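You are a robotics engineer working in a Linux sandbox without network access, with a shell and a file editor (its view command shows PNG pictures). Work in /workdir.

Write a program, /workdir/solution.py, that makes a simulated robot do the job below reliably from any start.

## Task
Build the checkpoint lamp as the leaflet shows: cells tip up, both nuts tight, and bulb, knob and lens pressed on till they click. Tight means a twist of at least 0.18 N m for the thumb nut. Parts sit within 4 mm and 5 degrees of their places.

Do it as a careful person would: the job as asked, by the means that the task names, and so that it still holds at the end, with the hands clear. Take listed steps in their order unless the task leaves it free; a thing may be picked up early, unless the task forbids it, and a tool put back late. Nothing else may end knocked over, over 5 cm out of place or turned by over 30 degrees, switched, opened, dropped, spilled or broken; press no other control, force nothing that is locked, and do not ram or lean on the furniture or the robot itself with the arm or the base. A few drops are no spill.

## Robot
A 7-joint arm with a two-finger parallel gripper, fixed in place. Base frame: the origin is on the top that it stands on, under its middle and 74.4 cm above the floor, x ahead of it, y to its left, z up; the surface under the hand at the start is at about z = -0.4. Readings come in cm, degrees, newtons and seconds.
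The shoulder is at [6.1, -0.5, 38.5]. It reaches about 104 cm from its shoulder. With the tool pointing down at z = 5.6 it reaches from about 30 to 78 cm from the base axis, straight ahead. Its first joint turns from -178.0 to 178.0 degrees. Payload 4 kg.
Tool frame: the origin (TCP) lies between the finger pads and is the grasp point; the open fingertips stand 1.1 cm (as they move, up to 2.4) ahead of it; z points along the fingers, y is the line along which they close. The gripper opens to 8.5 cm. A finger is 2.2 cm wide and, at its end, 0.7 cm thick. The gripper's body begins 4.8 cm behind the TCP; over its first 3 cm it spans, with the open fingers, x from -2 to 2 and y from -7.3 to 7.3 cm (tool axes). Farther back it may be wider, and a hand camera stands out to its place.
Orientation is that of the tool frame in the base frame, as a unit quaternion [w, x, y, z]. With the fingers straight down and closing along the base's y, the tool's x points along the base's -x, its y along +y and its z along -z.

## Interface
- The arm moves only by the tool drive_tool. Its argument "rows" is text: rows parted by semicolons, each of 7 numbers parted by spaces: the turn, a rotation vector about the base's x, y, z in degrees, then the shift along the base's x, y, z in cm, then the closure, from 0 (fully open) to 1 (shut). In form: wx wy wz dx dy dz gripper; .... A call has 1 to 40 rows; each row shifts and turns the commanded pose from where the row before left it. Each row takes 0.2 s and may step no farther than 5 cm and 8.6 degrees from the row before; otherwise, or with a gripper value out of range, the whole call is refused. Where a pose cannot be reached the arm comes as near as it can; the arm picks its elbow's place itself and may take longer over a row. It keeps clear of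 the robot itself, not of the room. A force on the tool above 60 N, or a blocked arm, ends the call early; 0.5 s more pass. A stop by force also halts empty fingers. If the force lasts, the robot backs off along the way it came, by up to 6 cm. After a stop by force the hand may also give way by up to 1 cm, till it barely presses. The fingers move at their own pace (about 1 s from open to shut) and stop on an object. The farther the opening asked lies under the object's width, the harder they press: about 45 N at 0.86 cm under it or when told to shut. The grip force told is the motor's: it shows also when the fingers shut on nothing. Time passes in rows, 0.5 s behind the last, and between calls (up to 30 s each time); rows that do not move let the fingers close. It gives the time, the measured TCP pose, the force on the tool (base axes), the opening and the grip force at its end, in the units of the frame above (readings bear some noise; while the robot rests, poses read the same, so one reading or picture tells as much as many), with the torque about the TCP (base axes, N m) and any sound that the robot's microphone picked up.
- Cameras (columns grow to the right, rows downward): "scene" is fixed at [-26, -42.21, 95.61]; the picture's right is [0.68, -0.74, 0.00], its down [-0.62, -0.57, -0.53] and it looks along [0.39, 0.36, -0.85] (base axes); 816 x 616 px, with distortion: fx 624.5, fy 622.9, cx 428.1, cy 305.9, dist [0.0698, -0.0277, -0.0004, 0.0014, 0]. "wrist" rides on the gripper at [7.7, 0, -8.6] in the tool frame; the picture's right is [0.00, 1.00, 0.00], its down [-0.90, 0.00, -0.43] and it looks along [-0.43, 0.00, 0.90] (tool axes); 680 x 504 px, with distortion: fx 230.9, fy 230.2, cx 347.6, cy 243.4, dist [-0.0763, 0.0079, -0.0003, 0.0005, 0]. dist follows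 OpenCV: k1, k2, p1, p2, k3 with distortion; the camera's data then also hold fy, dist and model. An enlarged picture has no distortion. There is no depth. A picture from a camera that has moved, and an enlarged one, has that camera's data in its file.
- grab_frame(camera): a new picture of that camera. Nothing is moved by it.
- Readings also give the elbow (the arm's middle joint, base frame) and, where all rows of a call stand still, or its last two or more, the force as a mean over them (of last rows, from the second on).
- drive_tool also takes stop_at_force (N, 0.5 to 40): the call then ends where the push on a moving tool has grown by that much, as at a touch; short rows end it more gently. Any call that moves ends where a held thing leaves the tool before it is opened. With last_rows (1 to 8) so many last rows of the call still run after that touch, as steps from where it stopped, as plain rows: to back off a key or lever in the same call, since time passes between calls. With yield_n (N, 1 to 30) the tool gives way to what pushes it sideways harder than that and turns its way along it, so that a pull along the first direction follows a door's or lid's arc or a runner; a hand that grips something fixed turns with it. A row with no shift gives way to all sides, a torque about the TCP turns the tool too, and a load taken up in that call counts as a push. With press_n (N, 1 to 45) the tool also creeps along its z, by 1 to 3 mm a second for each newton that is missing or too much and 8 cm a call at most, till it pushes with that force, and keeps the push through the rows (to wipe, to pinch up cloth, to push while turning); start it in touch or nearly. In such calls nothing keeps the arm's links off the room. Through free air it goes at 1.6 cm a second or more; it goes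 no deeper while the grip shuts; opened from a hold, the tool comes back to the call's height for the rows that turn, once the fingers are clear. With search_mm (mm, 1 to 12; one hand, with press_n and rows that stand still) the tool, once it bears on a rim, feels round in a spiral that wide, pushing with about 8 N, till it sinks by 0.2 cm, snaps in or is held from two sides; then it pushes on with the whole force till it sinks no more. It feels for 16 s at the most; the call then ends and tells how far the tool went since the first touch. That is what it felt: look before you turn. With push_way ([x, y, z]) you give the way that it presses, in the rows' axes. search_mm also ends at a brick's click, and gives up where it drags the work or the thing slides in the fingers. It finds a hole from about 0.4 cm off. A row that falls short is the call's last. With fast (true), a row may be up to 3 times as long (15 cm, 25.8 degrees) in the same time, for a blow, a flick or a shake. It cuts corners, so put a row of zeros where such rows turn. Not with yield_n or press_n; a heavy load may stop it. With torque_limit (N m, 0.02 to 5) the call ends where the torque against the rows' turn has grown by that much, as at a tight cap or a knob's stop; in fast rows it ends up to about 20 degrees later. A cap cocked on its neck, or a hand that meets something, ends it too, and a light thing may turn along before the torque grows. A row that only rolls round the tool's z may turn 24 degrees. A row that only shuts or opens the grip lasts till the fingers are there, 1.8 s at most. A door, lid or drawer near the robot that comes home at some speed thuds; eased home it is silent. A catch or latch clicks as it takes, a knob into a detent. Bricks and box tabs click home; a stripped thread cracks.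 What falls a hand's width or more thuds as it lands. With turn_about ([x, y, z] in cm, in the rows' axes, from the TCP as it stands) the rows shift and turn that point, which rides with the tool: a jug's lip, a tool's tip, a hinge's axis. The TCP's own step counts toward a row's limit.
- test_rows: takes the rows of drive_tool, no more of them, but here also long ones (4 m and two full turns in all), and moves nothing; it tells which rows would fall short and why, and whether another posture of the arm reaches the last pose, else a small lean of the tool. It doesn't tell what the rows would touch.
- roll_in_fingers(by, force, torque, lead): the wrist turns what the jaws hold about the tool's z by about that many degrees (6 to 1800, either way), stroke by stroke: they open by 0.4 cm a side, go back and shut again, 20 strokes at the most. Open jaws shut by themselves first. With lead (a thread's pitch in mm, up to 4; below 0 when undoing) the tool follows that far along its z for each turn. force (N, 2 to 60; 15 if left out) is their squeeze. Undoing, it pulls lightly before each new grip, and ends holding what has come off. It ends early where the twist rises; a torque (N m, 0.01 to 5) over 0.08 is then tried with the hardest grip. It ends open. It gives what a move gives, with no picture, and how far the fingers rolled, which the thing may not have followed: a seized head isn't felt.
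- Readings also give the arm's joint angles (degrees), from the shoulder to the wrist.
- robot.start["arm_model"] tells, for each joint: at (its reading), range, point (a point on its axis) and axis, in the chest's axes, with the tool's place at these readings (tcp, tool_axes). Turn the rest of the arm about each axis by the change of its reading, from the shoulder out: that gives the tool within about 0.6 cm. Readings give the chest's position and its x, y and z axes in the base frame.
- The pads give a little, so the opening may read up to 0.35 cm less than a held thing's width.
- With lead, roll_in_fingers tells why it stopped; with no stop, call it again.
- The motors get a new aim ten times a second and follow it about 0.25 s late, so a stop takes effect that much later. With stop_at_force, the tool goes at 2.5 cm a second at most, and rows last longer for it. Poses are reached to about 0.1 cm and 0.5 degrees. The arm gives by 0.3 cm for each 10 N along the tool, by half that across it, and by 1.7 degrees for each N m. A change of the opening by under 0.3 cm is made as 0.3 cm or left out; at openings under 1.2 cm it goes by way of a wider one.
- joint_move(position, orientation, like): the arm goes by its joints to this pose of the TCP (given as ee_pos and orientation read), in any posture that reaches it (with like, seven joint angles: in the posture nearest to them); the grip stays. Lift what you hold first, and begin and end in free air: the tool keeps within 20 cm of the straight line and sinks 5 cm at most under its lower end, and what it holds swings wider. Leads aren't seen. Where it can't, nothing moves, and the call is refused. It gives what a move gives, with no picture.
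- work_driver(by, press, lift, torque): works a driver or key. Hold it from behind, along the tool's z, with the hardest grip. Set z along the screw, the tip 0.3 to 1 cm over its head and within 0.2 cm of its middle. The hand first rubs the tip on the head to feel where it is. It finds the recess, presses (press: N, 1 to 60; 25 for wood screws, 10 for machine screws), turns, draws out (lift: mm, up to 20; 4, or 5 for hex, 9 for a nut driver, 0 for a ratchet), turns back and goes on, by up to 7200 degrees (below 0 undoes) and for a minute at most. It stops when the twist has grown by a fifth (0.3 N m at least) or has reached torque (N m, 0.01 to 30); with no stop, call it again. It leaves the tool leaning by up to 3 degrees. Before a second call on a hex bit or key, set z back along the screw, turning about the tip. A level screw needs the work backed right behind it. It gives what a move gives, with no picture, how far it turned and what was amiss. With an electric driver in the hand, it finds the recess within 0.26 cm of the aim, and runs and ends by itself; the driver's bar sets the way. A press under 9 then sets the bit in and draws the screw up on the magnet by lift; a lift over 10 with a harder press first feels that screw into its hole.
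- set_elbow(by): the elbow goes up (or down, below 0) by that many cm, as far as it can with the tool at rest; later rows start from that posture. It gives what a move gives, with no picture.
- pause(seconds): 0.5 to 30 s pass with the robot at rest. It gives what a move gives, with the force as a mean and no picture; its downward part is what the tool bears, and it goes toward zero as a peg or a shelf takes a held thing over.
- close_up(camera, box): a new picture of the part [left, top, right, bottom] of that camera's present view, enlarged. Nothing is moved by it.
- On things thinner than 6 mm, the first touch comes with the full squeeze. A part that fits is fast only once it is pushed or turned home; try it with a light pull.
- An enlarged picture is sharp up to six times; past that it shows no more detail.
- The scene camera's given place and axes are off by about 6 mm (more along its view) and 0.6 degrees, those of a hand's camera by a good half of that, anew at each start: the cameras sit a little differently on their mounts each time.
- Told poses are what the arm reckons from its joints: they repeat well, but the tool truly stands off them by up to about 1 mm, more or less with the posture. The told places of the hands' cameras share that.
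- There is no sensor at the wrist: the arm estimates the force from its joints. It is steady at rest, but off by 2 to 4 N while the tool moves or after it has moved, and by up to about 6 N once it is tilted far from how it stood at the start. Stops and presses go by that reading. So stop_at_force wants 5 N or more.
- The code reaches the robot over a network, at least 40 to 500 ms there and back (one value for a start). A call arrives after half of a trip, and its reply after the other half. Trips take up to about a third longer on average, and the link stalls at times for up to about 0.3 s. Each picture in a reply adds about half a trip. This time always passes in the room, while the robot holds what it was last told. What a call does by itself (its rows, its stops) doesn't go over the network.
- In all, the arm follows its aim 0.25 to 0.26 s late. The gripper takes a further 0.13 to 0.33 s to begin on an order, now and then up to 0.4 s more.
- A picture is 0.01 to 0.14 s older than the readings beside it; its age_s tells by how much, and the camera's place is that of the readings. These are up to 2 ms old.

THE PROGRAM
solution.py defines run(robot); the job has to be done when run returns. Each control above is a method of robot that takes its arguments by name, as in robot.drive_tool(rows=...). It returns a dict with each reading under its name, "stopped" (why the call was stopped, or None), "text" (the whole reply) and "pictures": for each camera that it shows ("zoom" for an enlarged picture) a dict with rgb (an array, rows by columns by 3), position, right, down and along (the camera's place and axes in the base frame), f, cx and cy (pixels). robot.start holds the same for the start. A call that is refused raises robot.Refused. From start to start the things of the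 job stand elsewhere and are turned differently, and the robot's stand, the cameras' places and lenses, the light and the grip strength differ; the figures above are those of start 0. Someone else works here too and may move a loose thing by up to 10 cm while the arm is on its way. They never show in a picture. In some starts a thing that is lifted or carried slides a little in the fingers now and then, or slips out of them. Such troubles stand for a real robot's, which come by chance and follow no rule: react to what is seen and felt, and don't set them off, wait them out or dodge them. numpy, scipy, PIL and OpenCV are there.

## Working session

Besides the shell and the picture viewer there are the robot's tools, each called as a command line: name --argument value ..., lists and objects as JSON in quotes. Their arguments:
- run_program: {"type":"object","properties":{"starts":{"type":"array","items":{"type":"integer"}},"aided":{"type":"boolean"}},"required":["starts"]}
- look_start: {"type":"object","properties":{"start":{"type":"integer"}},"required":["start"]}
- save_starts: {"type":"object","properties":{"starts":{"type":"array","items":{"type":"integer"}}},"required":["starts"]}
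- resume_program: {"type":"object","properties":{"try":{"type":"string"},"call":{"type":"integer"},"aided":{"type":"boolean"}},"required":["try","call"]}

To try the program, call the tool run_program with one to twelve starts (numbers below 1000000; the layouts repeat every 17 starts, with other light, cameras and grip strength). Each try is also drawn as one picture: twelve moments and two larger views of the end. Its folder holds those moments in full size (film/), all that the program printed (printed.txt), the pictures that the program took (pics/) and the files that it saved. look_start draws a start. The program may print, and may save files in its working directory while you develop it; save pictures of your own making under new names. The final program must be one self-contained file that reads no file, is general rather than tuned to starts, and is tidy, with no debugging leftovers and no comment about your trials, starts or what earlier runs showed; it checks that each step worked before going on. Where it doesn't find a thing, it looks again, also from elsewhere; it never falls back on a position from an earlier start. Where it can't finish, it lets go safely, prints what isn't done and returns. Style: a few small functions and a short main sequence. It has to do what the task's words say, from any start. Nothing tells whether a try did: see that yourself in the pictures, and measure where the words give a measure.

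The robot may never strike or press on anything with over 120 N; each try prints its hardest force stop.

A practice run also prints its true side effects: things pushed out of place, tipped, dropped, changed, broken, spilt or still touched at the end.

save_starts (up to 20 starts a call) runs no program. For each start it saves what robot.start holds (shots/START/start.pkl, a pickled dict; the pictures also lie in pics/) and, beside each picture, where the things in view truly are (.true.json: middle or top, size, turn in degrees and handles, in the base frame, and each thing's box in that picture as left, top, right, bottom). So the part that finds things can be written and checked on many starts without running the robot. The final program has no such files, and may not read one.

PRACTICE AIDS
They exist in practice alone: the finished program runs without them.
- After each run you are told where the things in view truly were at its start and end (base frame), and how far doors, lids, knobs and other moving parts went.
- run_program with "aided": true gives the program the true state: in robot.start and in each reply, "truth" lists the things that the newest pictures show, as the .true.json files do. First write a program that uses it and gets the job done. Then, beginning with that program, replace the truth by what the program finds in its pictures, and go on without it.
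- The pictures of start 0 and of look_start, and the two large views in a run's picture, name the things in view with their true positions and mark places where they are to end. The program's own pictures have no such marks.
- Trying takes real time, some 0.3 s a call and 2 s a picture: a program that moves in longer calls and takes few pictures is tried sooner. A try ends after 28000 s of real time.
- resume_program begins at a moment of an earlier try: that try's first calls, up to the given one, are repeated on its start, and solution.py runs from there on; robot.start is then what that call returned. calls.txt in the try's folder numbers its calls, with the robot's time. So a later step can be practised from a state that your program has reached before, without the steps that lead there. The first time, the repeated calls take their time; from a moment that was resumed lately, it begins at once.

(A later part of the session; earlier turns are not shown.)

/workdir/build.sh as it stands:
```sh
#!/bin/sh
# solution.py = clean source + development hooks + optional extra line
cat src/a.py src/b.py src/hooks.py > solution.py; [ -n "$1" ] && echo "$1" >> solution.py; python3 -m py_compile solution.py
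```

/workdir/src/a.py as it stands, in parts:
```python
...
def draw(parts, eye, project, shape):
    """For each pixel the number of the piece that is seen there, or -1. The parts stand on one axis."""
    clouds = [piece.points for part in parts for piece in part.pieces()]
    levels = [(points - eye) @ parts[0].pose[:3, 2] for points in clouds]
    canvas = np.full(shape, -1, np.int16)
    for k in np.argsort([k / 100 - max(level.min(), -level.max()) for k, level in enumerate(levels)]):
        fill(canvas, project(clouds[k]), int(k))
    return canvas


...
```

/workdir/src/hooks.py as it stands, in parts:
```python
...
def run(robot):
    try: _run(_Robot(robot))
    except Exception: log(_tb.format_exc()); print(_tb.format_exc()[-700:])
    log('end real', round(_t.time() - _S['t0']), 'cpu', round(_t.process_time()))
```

run_program --starts '[11,13]'

```text
start 11: the program ran to its end; ended at 19 s after 12 calls; force stops 0; side effects: none; picture: runs/013_start11/film.png
truly, at the start (base frame, cm): lamp base middle [34.3, 10.2, 4.7], turned 82.0 degrees; lamp cell middle [37.6, -39.0, 2.7], turned 37.0 degrees; lamp cell middle [52.3, -29.8, 2.7], turned -61.0 degrees; lamp cell middle [27.4, -20.3, 2.7], turned -114.0 degrees; lamp cover middle [29.6, 49.0, 2.6], turned 93.0 degrees; reflector ring middle [4.0, 47.0, 0.7], turned 155.0 degrees; thumb nut middle [24.9, 29.9, 0.6], turned -119.0 degrees; thumb nut middle [38.5, 28.8, 0.6], turned -177.0 degrees; plug-in bulb middle [26.9, -13.1, 0.9], turned 132.0 degrees; amber lens middle [40.4, -9.0, 4.7], turned 95.0 degrees; switch knob middle [16.3, 31.6, 0.6], turned 173.0 degrees; bulb block middle [37.7, -24.6, 0.9], turned -76.0 degrees; leaflet middle [56.7, 17.5, 13.7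], turned -76.0 degrees
truly, at the end (base frame, cm): lamp base middle [34.3, 10.2, 4.7], turned 82.0 degrees; lamp cell middle [37.6, -39.0, 2.7], turned 37.0 degrees; lamp cell middle [52.3, -29.8, 2.7], turned -61.0 degrees; lamp cell middle [27.4, -20.3, 2.7], turned -114.0 degrees; lamp cell middle [11.5, -17.8, 2.7], turned 15.0 degrees; lamp cover middle [29.6, 49.0, 2.6], turned 93.0 degrees; reflector ring middle [4.0, 47.0, 0.7], turned 155.0 degrees; thumb nut middle [24.9, 29.9, 0.6], turned -119.0 degrees; thumb nut middle [38.5, 28.8, 0.6], turned -177.0 degrees; plug-in bulb middle [26.9, -13.1, 0.9], turned 132.0 degrees; amber lens middle [40.4, -9.0, 4.7], turned 95.0 degrees; switch knob middle [16.3, 31.6, 0.6], turned 173.0 degrees; leaflet middle [56.7, 17.5, 13.7], turned -76.0 degrees
points())
           ~~~~~~~~~~~^^
  File "solution.py", line 629, in relief
    return Relief(self.table, self.lamp)
  File "solution.py", line 594, in __init__
    fill(solid, table.project(points), points[:, 2].max())
    ~~~~^^^^^^^^^^^^^^^^^^^^^^^^^^^^^^^^^^^^^^^^^^^^^^^^^^
  File "solution.py", line 170, in fill
    cv2.fillConvexPoly(canvas, np.int32(np.round(hull * 16)), value, shift=4)
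    ~~~~~~~~~~~~~~~~~~^^^^^^^^^^^^^^^^^^^^^^^^^^^^^^^^^^^^^^^^^^^^^^^^^^^^^^^
cv2.error: OpenCV(4.12.0) :-1: error: (-5:Bad argument) in function 'fillConvexPoly'
> Overload resolution failed:
>  - Scalar value for argument 'color' is not numeric
>  - Scalar value for argument 'color' is not numeric

start 13: the program ran to its end; ended at 16 s after 12 calls; force stops 0; side effects: none; picture: runs/013_start13/film.png
truly, at the start (base frame, cm): lamp base middle [25.5, 12.6, 4.8], turned -95.0 degrees; lamp cell middle [28.8, -10.5, 2.9], turned 164.0 degrees; lamp cell middle [10.4, -25.4, 2.9], turned 81.0 degrees; lamp cell middle [16.7, -31.0, 2.9], turned -29.0 degrees; lamp cell middle [23.8, -4.9, 2.9], turned 18.0 degrees; lamp cover middle [33.8, 37.2, 2.8], turned -89.0 degrees; reflector ring middle [16.0, 42.3, 0.8], turned -14.0 degrees; thumb nut middle [22.1, 30.9, 0.7], turned -119.0 degrees; thumb nut middle [6.8, 32.4, 0.7], turned -60.0 degrees; plug-in bulb middle [38.6, -27.3, 1.0], turned 110.0 degrees; amber lens middle [37.8, -10.1, 4.8], turned 164.0 degrees; switch knob middle [49.6, 33.3, 0.7], turned 117.0 degrees; leaflet middle [54.8, 6.8, 12.3], turned -90.0 degrees
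truly, at the end (base frame, cm): lamp base middle [25.5, 12.6, 4.8], turned -95.0 degrees; lamp cell middle [28.8, -10.5, 2.9], turned 164.0 degrees; lamp cell middle [10.4, -25.4, 2.9], turned 81.0 degrees; lamp cell middle [16.7, -31.0, 2.9], turned -29.0 degrees; lamp cell middle [23.8, -4.9, 2.9], turned 18.0 degrees; lamp cover middle [33.8, 37.2, 2.8], turned -89.0 degrees; reflector ring middle [16.0, 42.3, 0.8], turned -14.0 degrees; thumb nut middle [22.1, 30.9, 0.7], turned -119.0 degrees; thumb nut middle [6.8, 32.4, 0.7], turned -60.0 degrees; plug-in bulb middle [38.6, -27.3, 1.0], turned 110.0 degrees; amber lens middle [37.8, -10.1, 4.8], turned 164.0 degrees; switch knob middle [49.6, 33.3, 0.7], turned 117.0 degrees
points())
           ~~~~~~~~~~~^^
  File "solution.py", line 629, in relief
    return Relief(self.table, self.lamp)
  File "solution.py", line 594, in __init__
    fill(solid, table.project(points), points[:, 2].max())
    ~~~~^^^^^^^^^^^^^^^^^^^^^^^^^^^^^^^^^^^^^^^^^^^^^^^^^^
  File "solution.py", line 170, in fill
    cv2.fillConvexPoly(canvas, np.int32(np.round(hull * 16)), value, shift=4)
    ~~~~~~~~~~~~~~~~~~^^^^^^^^^^^^^^^^^^^^^^^^^^^^^^^^^^^^^^^^^^^^^^^^^^^^^^^
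cv2.error: OpenCV(4.12.0) :-1: error: (-5:Bad argument) in function 'fillConvexPoly'
> Overload resolution failed:
>  - Scalar value for argument 'color' is not numeric
>  - Scalar value for argument 'color' is not numeric
```

```bash
cd /workdir && sed -i 's/np.int32(np.round(hull \* 16)), value, shift=4)/np.int32(np.round(hull * 16)), float(value), shift=4)/; s/fill(canvas, project(clouds\[k\]), int(k))/fill(canvas, project(clouds[k]), k)/' src/a.py && sed -i 's/print(_tb.format_exc()\[-700:\])/print(_tb.format_exc()[-300:])/' src/hooks.py && ./build.sh "STEPS=STEPS[:1]"
```

```text
(no output)
```

run_program --starts '[13]'

```text
start 13: the program ran to its end; ended at 120 s after 69 calls; force stops 0; side effects: none; picture: runs/014_start13/film.png
truly, at the start (base frame, cm): lamp base middle [25.5, 12.6, 4.8], turned -95.0 degrees; lamp cell middle [28.8, -10.5, 2.9], turned 164.0 degrees; lamp cell middle [10.4, -25.4, 2.9], turned 81.0 degrees; lamp cell middle [16.7, -31.0, 2.9], turned -29.0 degrees; lamp cell middle [23.8, -4.9, 2.9], turned 18.0 degrees; lamp cover middle [33.8, 37.2, 2.8], turned -89.0 degrees; reflector ring middle [16.0, 42.3, 0.8], turned -14.0 degrees; thumb nut middle [22.1, 30.9, 0.7], turned -119.0 degrees; thumb nut middle [6.8, 32.4, 0.7], turned -60.0 degrees; plug-in bulb middle [38.6, -27.3, 1.0], turned 110.0 degrees; amber lens middle [37.8, -10.1, 4.8], turned 164.0 degrees; switch knob middle [49.6, 33.3, 0.7], turned 117.0 degrees; leaflet middle [54.8, 6.8, 12.3], turned -90.0 degrees
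truly, at the end (base frame, cm): lamp base middle [29.4, 12.1, 4.8], turned -79.0 degrees; lamp cell middle [28.8, -10.5, 2.9], turned 164.0 degrees; lamp cell middle [10.4, -25.4, 2.9], turned 81.0 degrees; lamp cell middle [32.5, 10.0, 4.7], turned 86.0 degrees; lamp cell middle [23.8, -4.9, 2.9], turned 18.0 degrees; lamp cover middle [33.8, 37.2, 2.8], turned -89.0 degrees; reflector ring middle [16.0, 42.3, 0.8], turned -14.0 degrees; thumb nut middle [22.1, 30.9, 0.7], turned -119.0 degrees; thumb nut middle [6.8, 32.4, 0.7], turned -60.0 degrees; plug-in bulb middle [38.6, -27.3, 1.0], turned 110.0 degrees; amber lens middle [37.8, -10.1, 4.8], turned 164.0 degrees; switch knob middle [49.6, 33.3, 0.7], turned 117.0 degrees; leaflet middle [54.8, 6.8, 12.3], turned -90.0 degrees; bulb block middle [27.0, -25.9, 1.0], turned -89.0 degrees
```

```bash
cd /workdir && cut -c1-210 runs/014_start13/log.txt | head -120
```

```text
[1 1s]    . drive 4 [42.49, 11.45, 45.07] F [0.9, -0.8, 1.2] Tz -0.08 w 8.5 q [-20, 15, -49, 86, 11, 84, 151] 
[2 2s]    . drive 2 [38.52, 10.13, 44.96] F [1.0, 0.4, 0.1] Tz 0.16 w 8.5 q [-26, 8, -49, 93, 6, 82, 157] 
[3 11s]    . joint  [31.4, 11.8, 45.04] F [0.8, -0.5, 1.1] Tz -0.08 w 8.5 q [21, -4, -4, 102, 0, 82, 0] 
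[4 12s]    . drive 1 [31.35, 11.87, 44.9] F [0.1, -0.7, 1.1] Tz -0.08 w 8.5 q [21, -4, -4, 102, -1, 82, 1] 
[7 14s]    . drive 5 [33.97, -0.03, 45.02] F [-0.5, -0.8, 0.2] Tz -0.09 w 8.5 q [9, -4, 9, 103, 0, 82, 0] 
[10 16s]    . drive 5 [31.38, -11.86, 45.08] F [-0.8, -0.2, 0.1] Tz -0.05 w 8.5 q [-3, -5, 20, 103, 2, 82, -3] 
[12 16s]   fit <base [25.56 12.63  0.11] z[0.0, 0.0, 1.0] yaw85.2 s0.970 sc0.77> d [ 0.    0.   -4.81  0.01  0.08  0.61] 
[12 16s]   fit <base [33.74 37.01 -1.48] z[0.0, 0.0, 1.0] yaw91.4 s0.970 sc0.52> d [ 0.    0.    1.36  0.19  0.46 -0.98] 
[12 16s]   fit <base [41.61 -6.67 -1.18] z[0.0, 0.0, 1.0] yaw61.8 s0.970 sc0.34> d [ 0.    0.    1.76  0.07 -0.22 -0.68] 
[12 16s]   fit <base [ 58.89 -31.23   1.13] z[0.0, 0.0, 1.0] yaw90.6 s0.970 sc0.26> d [ 0.    0.    0.58 -0.16  1.22  1.63] 
[12 16s] survey -> 
[13 20s]    . drive 14 [24.52, 11.99, 29.9] F [0.9, -0.2, 0.7] Tz -0.07 w 8.5 q [23, -3, -9, 132, -1, 52, 1] 
[16 25s]    . drive 19 [22.91, 16.73, 16.32] F [0.9, 0.4, 1.6] Tz 0.08 w 8.5 q [48, 22, 4, 143, -5, 16, -96] 
[18 28s]    . drive 7 [23.05, 16.49, 19.64] F [0.7, 0.7, -0.3] Tz -0.28 w 8.5 q [97, 30, 32, 132, 15, 40, -137] 
[20 32s]    . drive 13 [24.53, 14.28, 23.78] F [0.0, 0.9, 2.2] Tz 0.18 w 8.5 q [-4, 18, -8, 135, -33, 47, -34] 
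[22 36s]    . drive 21 [24.94, 12.17, 17.29] F [1.1, -0.4, -0.3] Tz -0.04 w 8.5 q [26, 19, -8, 145, 10, 17, -10] 
[24 42s]    . drive 21 [26.6, 10.98, 23.79] F [1.6, 1.3, -0.2] Tz -0.3 w 8.5 q [48, 19, -18, 135, 40, 53, 25] 
[26 45s]    . drive 13 [28.06, 8.75, 19.7] F [0.3, 0.1, 0.5] Tz 0.19 w 8.5 q [-42, 37, -47, 130, 0, 39, 120] 
[28 48s]    . drive 7 [28.2, 8.62, 16.24] F [-0.2, -0.9, 1.9] Tz -0.02 w 8.5 q [10, 23, -14, 143, 21, 16, 80] 
[30 50s]    . drive 10 [28.98, 12.22, 26.2] F [0.0, -0.1, 0.1] Tz -0.1 w 8.5 q [-11, 10, -44, 130, 11, 43, 133] 
[31 50s]   fit <base [25.54 12.62  0.  ] z[0.0, 0.0, 1.0] yaw85.0 s0.984 sc0.81> d [ 0.    0.   -0.22 -0.02 -0.01 -0.11] mount [-0.04  0.06  0.35 -0.21  0.05 -0.69]
[31 50s] calibrate -> 
[31 50s] cheapest -> <plan 0.3 [33.0, 23.0, 5.0, -1.0, 10.0, 6.0] [27.0, 27.0, 5.0, -5.0, 9.0, 28.0]>
[32 56s]    . drive 24 [21.35, 9.16, 23.53] F [-0.4, -0.3, 0.1] Tz -0.16 w 8.5 q [13, 9, -22, 138, 6, 44, -1] 
[33 56s]   fit <base [25.54 12.63  0.  ] z[0.0, 0.0, 1.0] yaw84.9 s0.984 sc0.81> d [ 0.    0.   -0.02  0.    0.01  0.  ] 
[33 56s] sight_lamp -> 
[34 58s]    . drive 1 [21.36, 9.16, 23.53] F [-0.4, -0.3, 0.2] Tz -0.16 w 7.06 q [13, 9, -22, 138, 6, 44, -1] 
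[35 60s]    . drive 7 [25.56, 12.7, 13.57] F [-0.7, 0.4, 1.2] Tz -0.02 w 7.06 q [24, 32, -13, 136, 19, 24, -15] 
[36 63s]    . drive 6 stop_a=10 [25.65, 12.72, 8.15] F [-0.6, 0.7, 1.1] Tz 0.04 w 7.06 q [29, 42, -6, 136, 22, 13, -18] 
[37 64s]    . drive 5 stop_a=8 [25.58, 12.66, 7.2] F [-0.3, 0.3, 1.0] Tz -0.01 w 7.06 q [30, 44, -5, 137, 23, 10, -18] 
[38 67s]    . drive 11 stop_a=8 [25.59, 12.67, 5.2] F [0.9, 0.2, 1.1] Tz -0.21 w 7.06 q [32, 47, -3, 136, 24, 7, -18] 
[39 69s]    . drive 1 [25.62, 12.7, 5.22] F [0.7, 1.6, 1.0] Tz -0.19 w 5.26 q [32, 47, -3, 136, 24, 7, -18] 
[40 72s]    . drive 14 [29.36, 12.16, 5.23] F [1.0, -0.7, -0.3] Tz -0.14 w 5.23 q [27, 47, -4, 133, 32, 10, -7] 
[41 74s]    . drive 1 [29.56, 12.05, 5.19] F [0.2, 0.8, 1.1] Tz -0.05 w 7.06 q [30, 47, -3, 132, 32, 12, -9] 
[42 76s]    . drive 9 [26.31, 7.74, 23.66] F [0.6, 0.0, -0.1] Tz -0.17 w 6.98 q [7, 13, -24, 133, 13, 46, 15] 
[43 76s]   fit <base [29.4  12.17  0.  ] z[0.0, 0.0, 1.0] yaw101.0 s0.984 sc0.81> d [ 0.    0.    0.01 -0.14  0.05  0.  ] 
[43 76s] sight_lamp -> 
[43 76s] pull_into_reach -> 
[43 76s] ==== install cell real 59 cpu 5
[44 77s]    . drive 1 [26.34, 7.77, 23.67] F [0.8, 0.3, -0.4] Tz -0.12 w 8.5 q [7, 13, -24, 132, 13, 46, 15] 
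[44 77s] find cell -> <cell [ 16.75 -30.8    0.  ] z[0.0, 0.0, 1.0] yaw7.5 s0.984 sc0.59>
[45 83s]    . drive 22 [14.13, -23.32, 30.03] F [1.4, -0.6, 0.7] Tz 0.04 w 8.5 q [-46, -2, 25, 130, 1, 50, -1] 
[47 83s] find cell -> <cell [ 16.76 -30.99   0.  ] z[0.0, 0.0, 1.0] yaw15.7 s0.984 sc0.52>
[47 83s] locate cell -> <cell [ 16.76 -30.99   0.  ] z[0.0, 0.0, 1.0] yaw15.7 s0.984 sc0.52>
[47 83s] cheapest -> <plan 0.0 [-71.0, 33.0, 6.0, -0.0, 0.0, -3.0] [21.0, 28.0, 8.0, -0.0, -0.0, 20.0]>
[47 83s] cheapest -> <plan 0.0 [-71.0, 33.0, 6.0, -0.0, 0.0, -3.0] [-75.0, 36.0, 6.0, -0.0, -0.0, 1.0]>
[48 86s]    . drive 8 [15.53, -26.51, 15.86] F [1.8, 0.5, 0.1] Tz 0.03 w 8.5 q [-57, 26, 18, 136, -21, 21, 19] 
[49 86s]   fit <cell [ 16.71 -31.01   0.  ] z[0.0, 0.0, 1.0] yaw15.3 s0.984 sc0.64> d [ 0.    0.   -0.32 -0.05 -0.02  0.  ] 
[50 88s]    . drive 1 [15.54, -26.5, 15.87] F [1.8, 0.5, 0.1] Tz 0.02 w 4.06 q [-57, 26, 18, 136, -21, 20, 19] 
[51 90s]    . drive 4 [16.78, -31.08, 14.8] F [0.7, -0.1, 1.1] Tz -0.1 w 4.06 q [-58, 31, 17, 128, -22, 24, 19] 
[52 92s]    . drive 6 stop_a=10 [16.68, -30.94, 8.78] F [0.5, -0.1, 1.1] Tz 0.1 w 4.06 q [-65, 40, 8, 130, -26, 12, 23] 
[53 94s]    . drive 4 stop_a=8 [16.73, -31.0, 8.17] F [0.4, -0.3, 1.1] Tz -0.01 w 4.06 q [-66, 41, 7, 130, -27, 11, 23] 
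[54 97s]    . drive 11 stop_a=8 [16.71, -31.07, 6.09] F [0.7, 0.9, 0.6] Tz 0.01 w 4.06 q [-68, 45, 4, 130, -27, 7, 24] 
[55 98s]    . drive 2 stop_a=8 [16.73, -30.91, 5.92] F [0.9, 0.9, 0.3] Tz -0.03 w 4.06 q [-68, 45, 4, 130, -27, 6, 24] 
[56 99s]    . drive 1 [16.72, -30.92, 5.93] F [0.6, 0.8, 0.5] Tz 0.02 w 3.24 q [-68, 45, 4, 130, -27, 6, 24] 
[56 99s] pick -> [ 16.72 -30.92   5.93][-0.1, -0.1, -3.2]
[56 99s] fetch cell -> <plan 0.0 [-71.0, 33.0, 6.0, -0.0, -0.0, -3.0] [21.0, 28.0, 8.0, -0.0, -0.0, 20.0]>
[57 99s]   fit <cell [ 0.   -0.01  5.85] z[0.027, 0.002, -1.0] yaw-89.7 s0.984 sc0.65> d [-0.   -1.46 -0.   -0.08  0.   -0.08] 
[57 99s] in_hand -> <cell [ 0.   -0.01  5.85] z[0.027, 0.002, -1.0] yaw-89.7 s0.984 sc0.65>
[58 105s]    . drive 26 [25.25, 8.53, 22.37] F [0.8, -0.6, -1.0] Tz -0.1 w 3.24 q [9, 8, -16, 142, 4, 31, 12] 
[59 105s]   fit <base [29.41 12.17  0.  ] z[0.0, 0.0, 1.0] yaw101.0 s0.984 sc0.82> d [ 0.    0.   -0.02  0.01  0.01  0.  ] 
[59 105s] sight_lamp -> 
[60 105s]   fit <cell [ 0.05 -0.01  5.88] z[0.023, 0.002, -1.0] yaw-89.7 s0.984 sc0.60> d [-0.   -1.27 -0.   -0.03  0.   -0.05] 
[60 105s] in_hand -> <cell [ 0.05 -0.01  5.88] z[0.023, 0.002, -1.0] yaw-89.7 s0.984 sc0.60>
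[61 107s]    . drive 7 [32.59, 9.98, 12.7] F [-0.7, 0.2, -1.5] Tz 0.0 w 3.24 q [16, 32, -6, 136, 15, 13, 6] 
[62 108s]    . drive 1 stop_a=10 [32.49, 9.89, 12.75] F [-0.1, 0.0, -1.0] Tz -0.04 w 3.24 q [15, 31, -6, 137, 15, 12, 6] 
[63 110s]    . drive 5 stop_a=6 [32.42, 9.94, 11.91] F [-0.4, -0.5, -1.3] Tz -0.01 w 3.24 q [17, 33, -5, 137, 16, 10, 5] 
[64 111s]    . drive 3 stop_a=6 [32.5, 9.83, 11.49] F [1.1, -0.6, -1.0] Tz 0.08 w 3.24 q [17, 34, -4, 137, 16, 9, 5] 
[65 112s]    . drive 3 stop_a=6 [32.47, 9.94, 11.01] F [0.3, 0.5, -0.7] Tz -0.06 w 3.24 q [18, 35, -4, 137, 16, 8, 5] 
[66 116s]    . drive 20 stop_a=6 [32.46, 9.94, 7.69] F [0.4, -0.4, 1.3] Tz -0.01 w 3.24 q [20, 41, 0, 138, 16, 1, 4] stopped in row 19: TOUCH
[66 116s] insert -> [32.47  9.92  7.7 ][-0.1, -0.1, 20.7]
[67 118s]    . drive 1 [32.45, 9.94, 7.69] F [0.2, -0.5, 1.1] Tz -0.03 w 4.06 q [20, 41, 0, 138, 16, 1, 4] 
[68 120s]    . drive 7 [29.05, 7.07, 17.74] F [0.0, -1.1, 0.2] Tz -0.06 w 4.06 q [7, 19, -12, 142, 12, 20, 11] 
[69 120s]   fit <cell [32.54 10.01  1.77] z[0.0, -0.0, 1.0] yaw130.5 s0.984 sc0.47> d [ 0.   -0.   -0.49  0.01  0.04  0.  ] 
[69 120s] inspect -> 
[69 120s] install cell -> 
[69 120s] end real 99 cpu 8
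```

```bash
cd /workdir && ./build.sh
```

```text
(no output)
```

run_program --starts '[1,11,13,15]'

```text
start 1: the program ran to its end; ended at 1105 s after 402 calls; force stops 0; side effects: none; picture: runs/015_start1/film.png
truly, at the start (base frame, cm): lamp base middle [35.7, 0.7, 4.3], turned 76.0 degrees; lamp cell middle [43.6, -16.9, 2.5], turned -148.0 degrees; lamp cell middle [27.2, -20.4, 2.5], turned -128.0 degrees; lamp cell middle [37.9, -16.0, 2.5], turned -156.0 degrees; lamp cell middle [48.1, -26.7, 2.5], turned 176.0 degrees; lamp cover middle [39.4, 37.3, 2.4], turned 164.0 degrees; reflector ring middle [12.2, 44.4, 0.5], turned 137.0 degrees; thumb nut middle [14.4, 12.7, 0.4], turned 160.0 degrees; thumb nut middle [20.6, 14.3, 0.4], turned -8.0 degrees; plug-in bulb middle [29.9, -29.0, 0.7], turned -10.0 degrees; amber lens middle [14.8, -27.6, 4.3], turned 7.0 degrees; switch knob middle [32.2, 16.9, 0.5], turned 16.0 degrees; leaflet middle [57.9, 6.7, 12.5], turned -89.0 degrees
truly, at the end (base frame, cm): lamp base middle [35.7, 0.7, 4.3], turned 76.0 degrees; lamp cover middle [35.7, 0.8, 7.0], turned -103.0 degrees; reflector ring middle [35.6, 0.8, 8.3], turned 32.0 degrees; thumb nut middle [33.9, -6.5, 8.2], turned 118.0 degrees; thumb nut middle [37.4, 7.9, 8.2], turned -96.0 degrees; plug-in bulb middle [35.7, 0.8, 11.1], turned -115.0 degrees; amber lens middle [14.8, -27.6, 4.3], turned 7.0 degrees; switch knob middle [32.2, 16.9, 0.5], turned 16.0 degrees; leaflet middle [57.9, 6.7, 12.5], turned -89.0 degrees; battery pack middle [38.2, 56.8, 4.0], turned -89.0 degrees; battery pack middle [32.8, 56.8, 4.0], turned -89.0 degrees; stub aerial middle [21.0, 54.0, 4.1], turned -89.0 degrees;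 stub aerial middle [21.0, 58.5, 4.1], turned -89.0 degrees; battery block middle [35.4, 60.8, 0.5], turned -89.0 degrees; battery pack middle [38.1, 64.9, 4.0], turned -89.0 degrees; battery pack middle [32.7, 64.8, 4.0], turned -89.0 degrees
cell: it is nowhere to be seen
cell: it is nowhere to be seen
reflector ring: the fingers did not close on it
bulb: the arm did not get there (out of reach)
bulb: it is nowhere to be seen
bulb: it is nowhere to be seen
bulb: it is nowhere to be seen
bulb: it is nowhere to be seen
Not finished: the bulb could not be fitted

start 11: the program ran to its end; ended at 308 s after 169 calls; force stops 0; side effects: none; picture: runs/015_start11/film.png
truly, at the start (base frame, cm): lamp base middle [34.3, 10.2, 4.7], turned 82.0 degrees; lamp cell middle [37.6, -39.0, 2.7], turned 37.0 degrees; lamp cell middle [52.3, -29.8, 2.7], turned -61.0 degrees; lamp cell middle [27.4, -20.3, 2.7], turned -114.0 degrees; lamp cover middle [29.6, 49.0, 2.6], turned 93.0 degrees; reflector ring middle [4.0, 47.0, 0.7], turned 155.0 degrees; thumb nut middle [24.9, 29.9, 0.6], turned -119.0 degrees; thumb nut middle [38.5, 28.8, 0.6], turned -177.0 degrees; plug-in bulb middle [26.9, -13.1, 0.9], turned 132.0 degrees; amber lens middle [40.4, -9.0, 4.7], turned 95.0 degrees; switch knob middle [16.3, 31.6, 0.6], turned 173.0 degrees; bulb block middle [37.7, -24.6, 0.9], turned -76.0 degrees; leaflet middle [56.7, 17.5, 13.7], turned -76.0 degrees
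truly, at the end (base frame, cm): lamp base middle [34.9, 10.2, 4.7], turned 81.0 degrees; lamp cell middle [37.0, 7.0, 4.5], turned 69.0 degrees; lamp cell middle [52.3, -29.8, 2.7], turned -61.0 degrees; lamp cell middle [31.9, 7.8, 4.5], turned -73.0 degrees; lamp cell middle [37.9, 12.4, 4.5], turned 167.0 degrees; lamp cover middle [29.6, 49.0, 2.6], turned 93.0 degrees; reflector ring middle [4.0, 47.0, 0.7], turned 155.0 degrees; thumb nut middle [24.9, 29.9, 0.6], turned -119.0 degrees; thumb nut middle [38.5, 28.8, 0.6], turned -177.0 degrees; plug-in bulb middle [26.9, -13.1, 0.9], turned 132.0 degrees; amber lens middle [40.4, -9.0, 4.7], turned 95.0 degrees; switch knob middle [16.3, 31.6, 0.6], turned 173.0 degrees; bulb block middle [37.7, -24.6, 0.9], turned -76.0 degrees; leaflet middle [56.7, 17.5, 13.7], turned -76.0 degrees
cell: it is no longer where it was seen
cell: it is no longer where it was seen
cell: it is no longer where it was seen
cell: it is no longer where it was seen
cell: it is no longer where it was seen
Not finished: the cell could not be fitted

start 13: the program ran to its end; ended at 556 s after 210 calls; force stops 0; side effects: none; picture: runs/015_start13/film.png
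truly, at the start (base frame, cm): lamp base middle [25.5, 12.6, 4.8], turned -95.0 degrees; lamp cell middle [28.8, -10.5, 2.9], turned 164.0 degrees; lamp cell middle [10.4, -25.4, 2.9], turned 81.0 degrees; lamp cell middle [16.7, -31.0, 2.9], turned -29.0 degrees; lamp cell middle [23.8, -4.9, 2.9], turned 18.0 degrees; lamp cover middle [33.8, 37.2, 2.8], turned -89.0 degrees; reflector ring middle [16.0, 42.3, 0.8], turned -14.0 degrees; thumb nut middle [22.1, 30.9, 0.7], turned -119.0 degrees; thumb nut middle [6.8, 32.4, 0.7], turned -60.0 degrees; plug-in bulb middle [38.6, -27.3, 1.0], turned 110.0 degrees; amber lens middle [37.8, -10.1, 4.8], turned 164.0 degrees; switch knob middle [49.6, 33.3, 0.7], turned 117.0 degrees; leaflet middle [54.8, 6.8, 12.3], turned -90.0 degrees
truly, at the end (base frame, cm): lamp base middle [29.3, 12.2, 4.8], turned -78.0 degrees; lamp cover middle [29.2, 12.2, 7.7], turned -78.0 degrees; reflector ring middle [16.0, 42.3, 0.8], turned -14.0 degrees; thumb nut middle [27.7, 19.9, 9.0], turned 158.0 degrees; thumb nut middle [6.8, 32.4, 0.7], turned -60.0 degrees; plug-in bulb middle [38.6, -27.3, 1.0], turned 110.0 degrees; amber lens middle [37.8, -10.1, 4.8], turned 164.0 degrees; switch knob middle [49.6, 33.3, 0.7], turned 117.0 degrees
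thumb nut: the arm did not get there (out of reach)
Not finished: the arm did not get there (out of reach)

start 15: the program ran to its end; ended at 59 s after 31 calls; force stops 0; side effects: none; picture: runs/015_start15/film.png
truly, at the start (base frame, cm): lamp base middle [40.0, 27.7, 4.4], turned 10.0 degrees; lamp cell middle [63.8, 52.4, 2.5], turned 140.0 degrees; lamp cell middle [74.2, 40.4, 2.5], turned 70.0 degrees; lamp cell middle [63.7, 42.1, 2.5], turned 124.0 degrees; lamp cell middle [50.3, 42.4, 2.5], turned -52.0 degrees; lamp cover middle [12.2, 36.1, 2.4], turned 5.0 degrees; reflector ring middle [16.2, 21.9, 0.5], turned 165.0 degrees; thumb nut middle [37.4, 10.3, 0.4], turned 165.0 degrees; thumb nut middle [-4.1, 29.7, 0.4], turned 117.0 degrees; plug-in bulb middle [58.1, 29.5, 0.7], turned 59.0 degrees; amber lens middle [62.7, 18.5, 4.4], turned -24.0 degrees; switch knob middle [43.3, 43.2, 0.5], turned 59.0 degrees
truly, at the end (base frame, cm): lamp base middle [40.0, 27.7, 4.4], turned 10.0 degrees; lamp cell middle [63.8, 52.4, 2.5], turned 140.0 degrees; lamp cell middle [74.2, 40.4, 2.5], turned 70.0 degrees; lamp cell middle [63.7, 42.1, 2.5], turned 124.0 degrees; lamp cell middle [50.3, 42.4, 2.5], turned -52.0 degrees; lamp cover middle [12.2, 36.1, 2.4], turned 5.0 degrees; reflector ring middle [16.2, 21.9, 0.5], turned 165.0 degrees; thumb nut middle [37.4, 10.3, 0.4], turned 165.0 degrees; plug-in bulb middle [58.1, 29.5, 0.7], turned 59.0 degrees; amber lens middle [62.7, 18.5, 4.4], turned -24.0 degrees; switch knob middle [43.3, 43.2, 0.5], turned 59.0 degrees; leaflet middle [36.8, 56.9, 12.1], turned 11.0 degrees; bulb block middle [75.7, 33.3, 0.7], turned 5.0 degrees
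Not finished: the base could not be measured
```

```bash
cd /workdir; for i in 1 11 13 15; do echo "--- $i"; grep -E "====|FAILED|end real|heard" runs/015_start$i/log.txt | cut -c1-170 | head -40; done
```

```text
--- 1
[31 52s] ==== install cell real 44 cpu 4
[56 95s] ==== install cell real 82 cpu 7
[82 140s] ==== install cell real 122 cpu 10
[109 201s] ==== install cell real 184 cpu 13
[125 248s] locate FAILED it is nowhere to be seen
[125 248s] fetch FAILED it is nowhere to be seen
[133 261s] locate FAILED it is nowhere to be seen
[133 261s] fetch FAILED it is nowhere to be seen
[163 313s] ==== install cover real 277 cpu 27
[187 364s] ==== install thumb nut real 325 cpu 31
[261 669s] ==== install thumb nut real 633 cpu 42
[296 902s] ==== install reflector ring real 888 cpu 45
[308 925s] pick FAILED the fingers did not close on it
[308 925s] fetch FAILED the fingers did not close on it
[336 969s] ==== install bulb real 943 cpu 52
[363 1028s]    . drive 10 press_=32 [35.52, -1.83, 12.53] F [-2.0, -6.0, 32.0] Tz -0.36 w 1.95 q [-54, 71, -7, 105, -39, 72, -8] heard: snap
[365 1032s] inspect FAILED the arm did not get there (out of reach)
[380 1069s] locate FAILED it is nowhere to be seen
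[380 1069s] fetch FAILED it is nowhere to be seen
[385 1077s] locate FAILED it is nowhere to be seen
[385 1077s] fetch FAILED it is nowhere to be seen
[393 1090s] locate FAILED it is nowhere to be seen
[393 1090s] fetch FAILED it is nowhere to be seen
[398 1098s] locate FAILED it is nowhere to be seen
[398 1098s] fetch FAILED it is nowhere to be seen
[402 1105s] install FAILED the bulb could not be fitted
[402 1105s] end real 1067 cpu 86
--- 11
[31 55s] ==== install cell real 43 cpu 4
[59 109s] ==== install cell real 93 cpu 8
[87 174s] ==== install cell real 153 cpu 11
[113 228s] ==== install cell real 197 cpu 14
[125 252s] pick FAILED it is no longer where it was seen
[125 252s] fetch FAILED it is no longer where it was seen
[135 265s] pick FAILED it is no longer where it was seen
[135 265s] fetch FAILED it is no longer where it was seen
[145 278s] pick FAILED it is no longer where it was seen
[145 278s] fetch FAILED it is no longer where it was seen
[155 291s] pick FAILED it is no longer where it was seen
[155 291s] fetch FAILED it is no longer where it was seen
[165 303s] pick FAILED it is no longer where it was seen
[165 303s] fetch FAILED it is no longer where it was seen
[169 307s] install FAILED the cell could not be fitted
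[169 307s] end real 270 cpu 31
--- 13
[43 76s] ==== install cell real 61 cpu 5
[69 119s] ==== install cell real 101 cpu 8
[95 160s] ==== install cell real 136 cpu 10
[120 201s] ==== install cell real 172 cpu 13
[145 244s] ==== install cover real 209 cpu 16
[169 285s] ==== install thumb nut real 245 cpu 20
[204 543s] ==== install thumb nut real 525 cpu 24
[208 553s] locate FAILED the arm did not get there (out of reach)
[208 553s] fetch FAILED the arm did not get there (out of reach)
[210 556s] install FAILED the arm did not get there (out of reach)
[210 556s] end real 533 cpu 25
--- 15
[31 59s] calibrate FAILED the base could not be measured
[31 59s] end real 46 cpu 4
```

```bash
cd /workdir && wc -l src/*.py && cat build.sh
```

```text
# Notes (development only)
Leaflet order: base, 4 cells (tip = silver/white end up), cover, 2 thumb nuts, reflector ring (over socket), bulb (pin into socket), knob (on pin of cover), lens.
Robot = Kinova Gen3 + Robotiq 2F85 on raised black plate (top z~10). Shoulder axis (6,0). Vertical tool needs >=24.3cm from shoulder axis.
Bulb always lies on its side. Distractors: leaflet prints, radio kit (blue packs, black antennas, orange knobs), bulb block. Walls behind leaflet and at right end.
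mont.py OUT COLS W files... makes a montage. shots/N = save_starts data.
  374 src/a.py
  709 src/b.py
   61 src/hooks.py
 1144 total
#!/bin/sh
# solution.py = clean source + development hooks + optional extra line
cat src/a.py src/b.py src/hooks.py > solution.py; [ -n "$1" ] && echo "$1" >> solution.py; python3 -m py_compile solution.py
```

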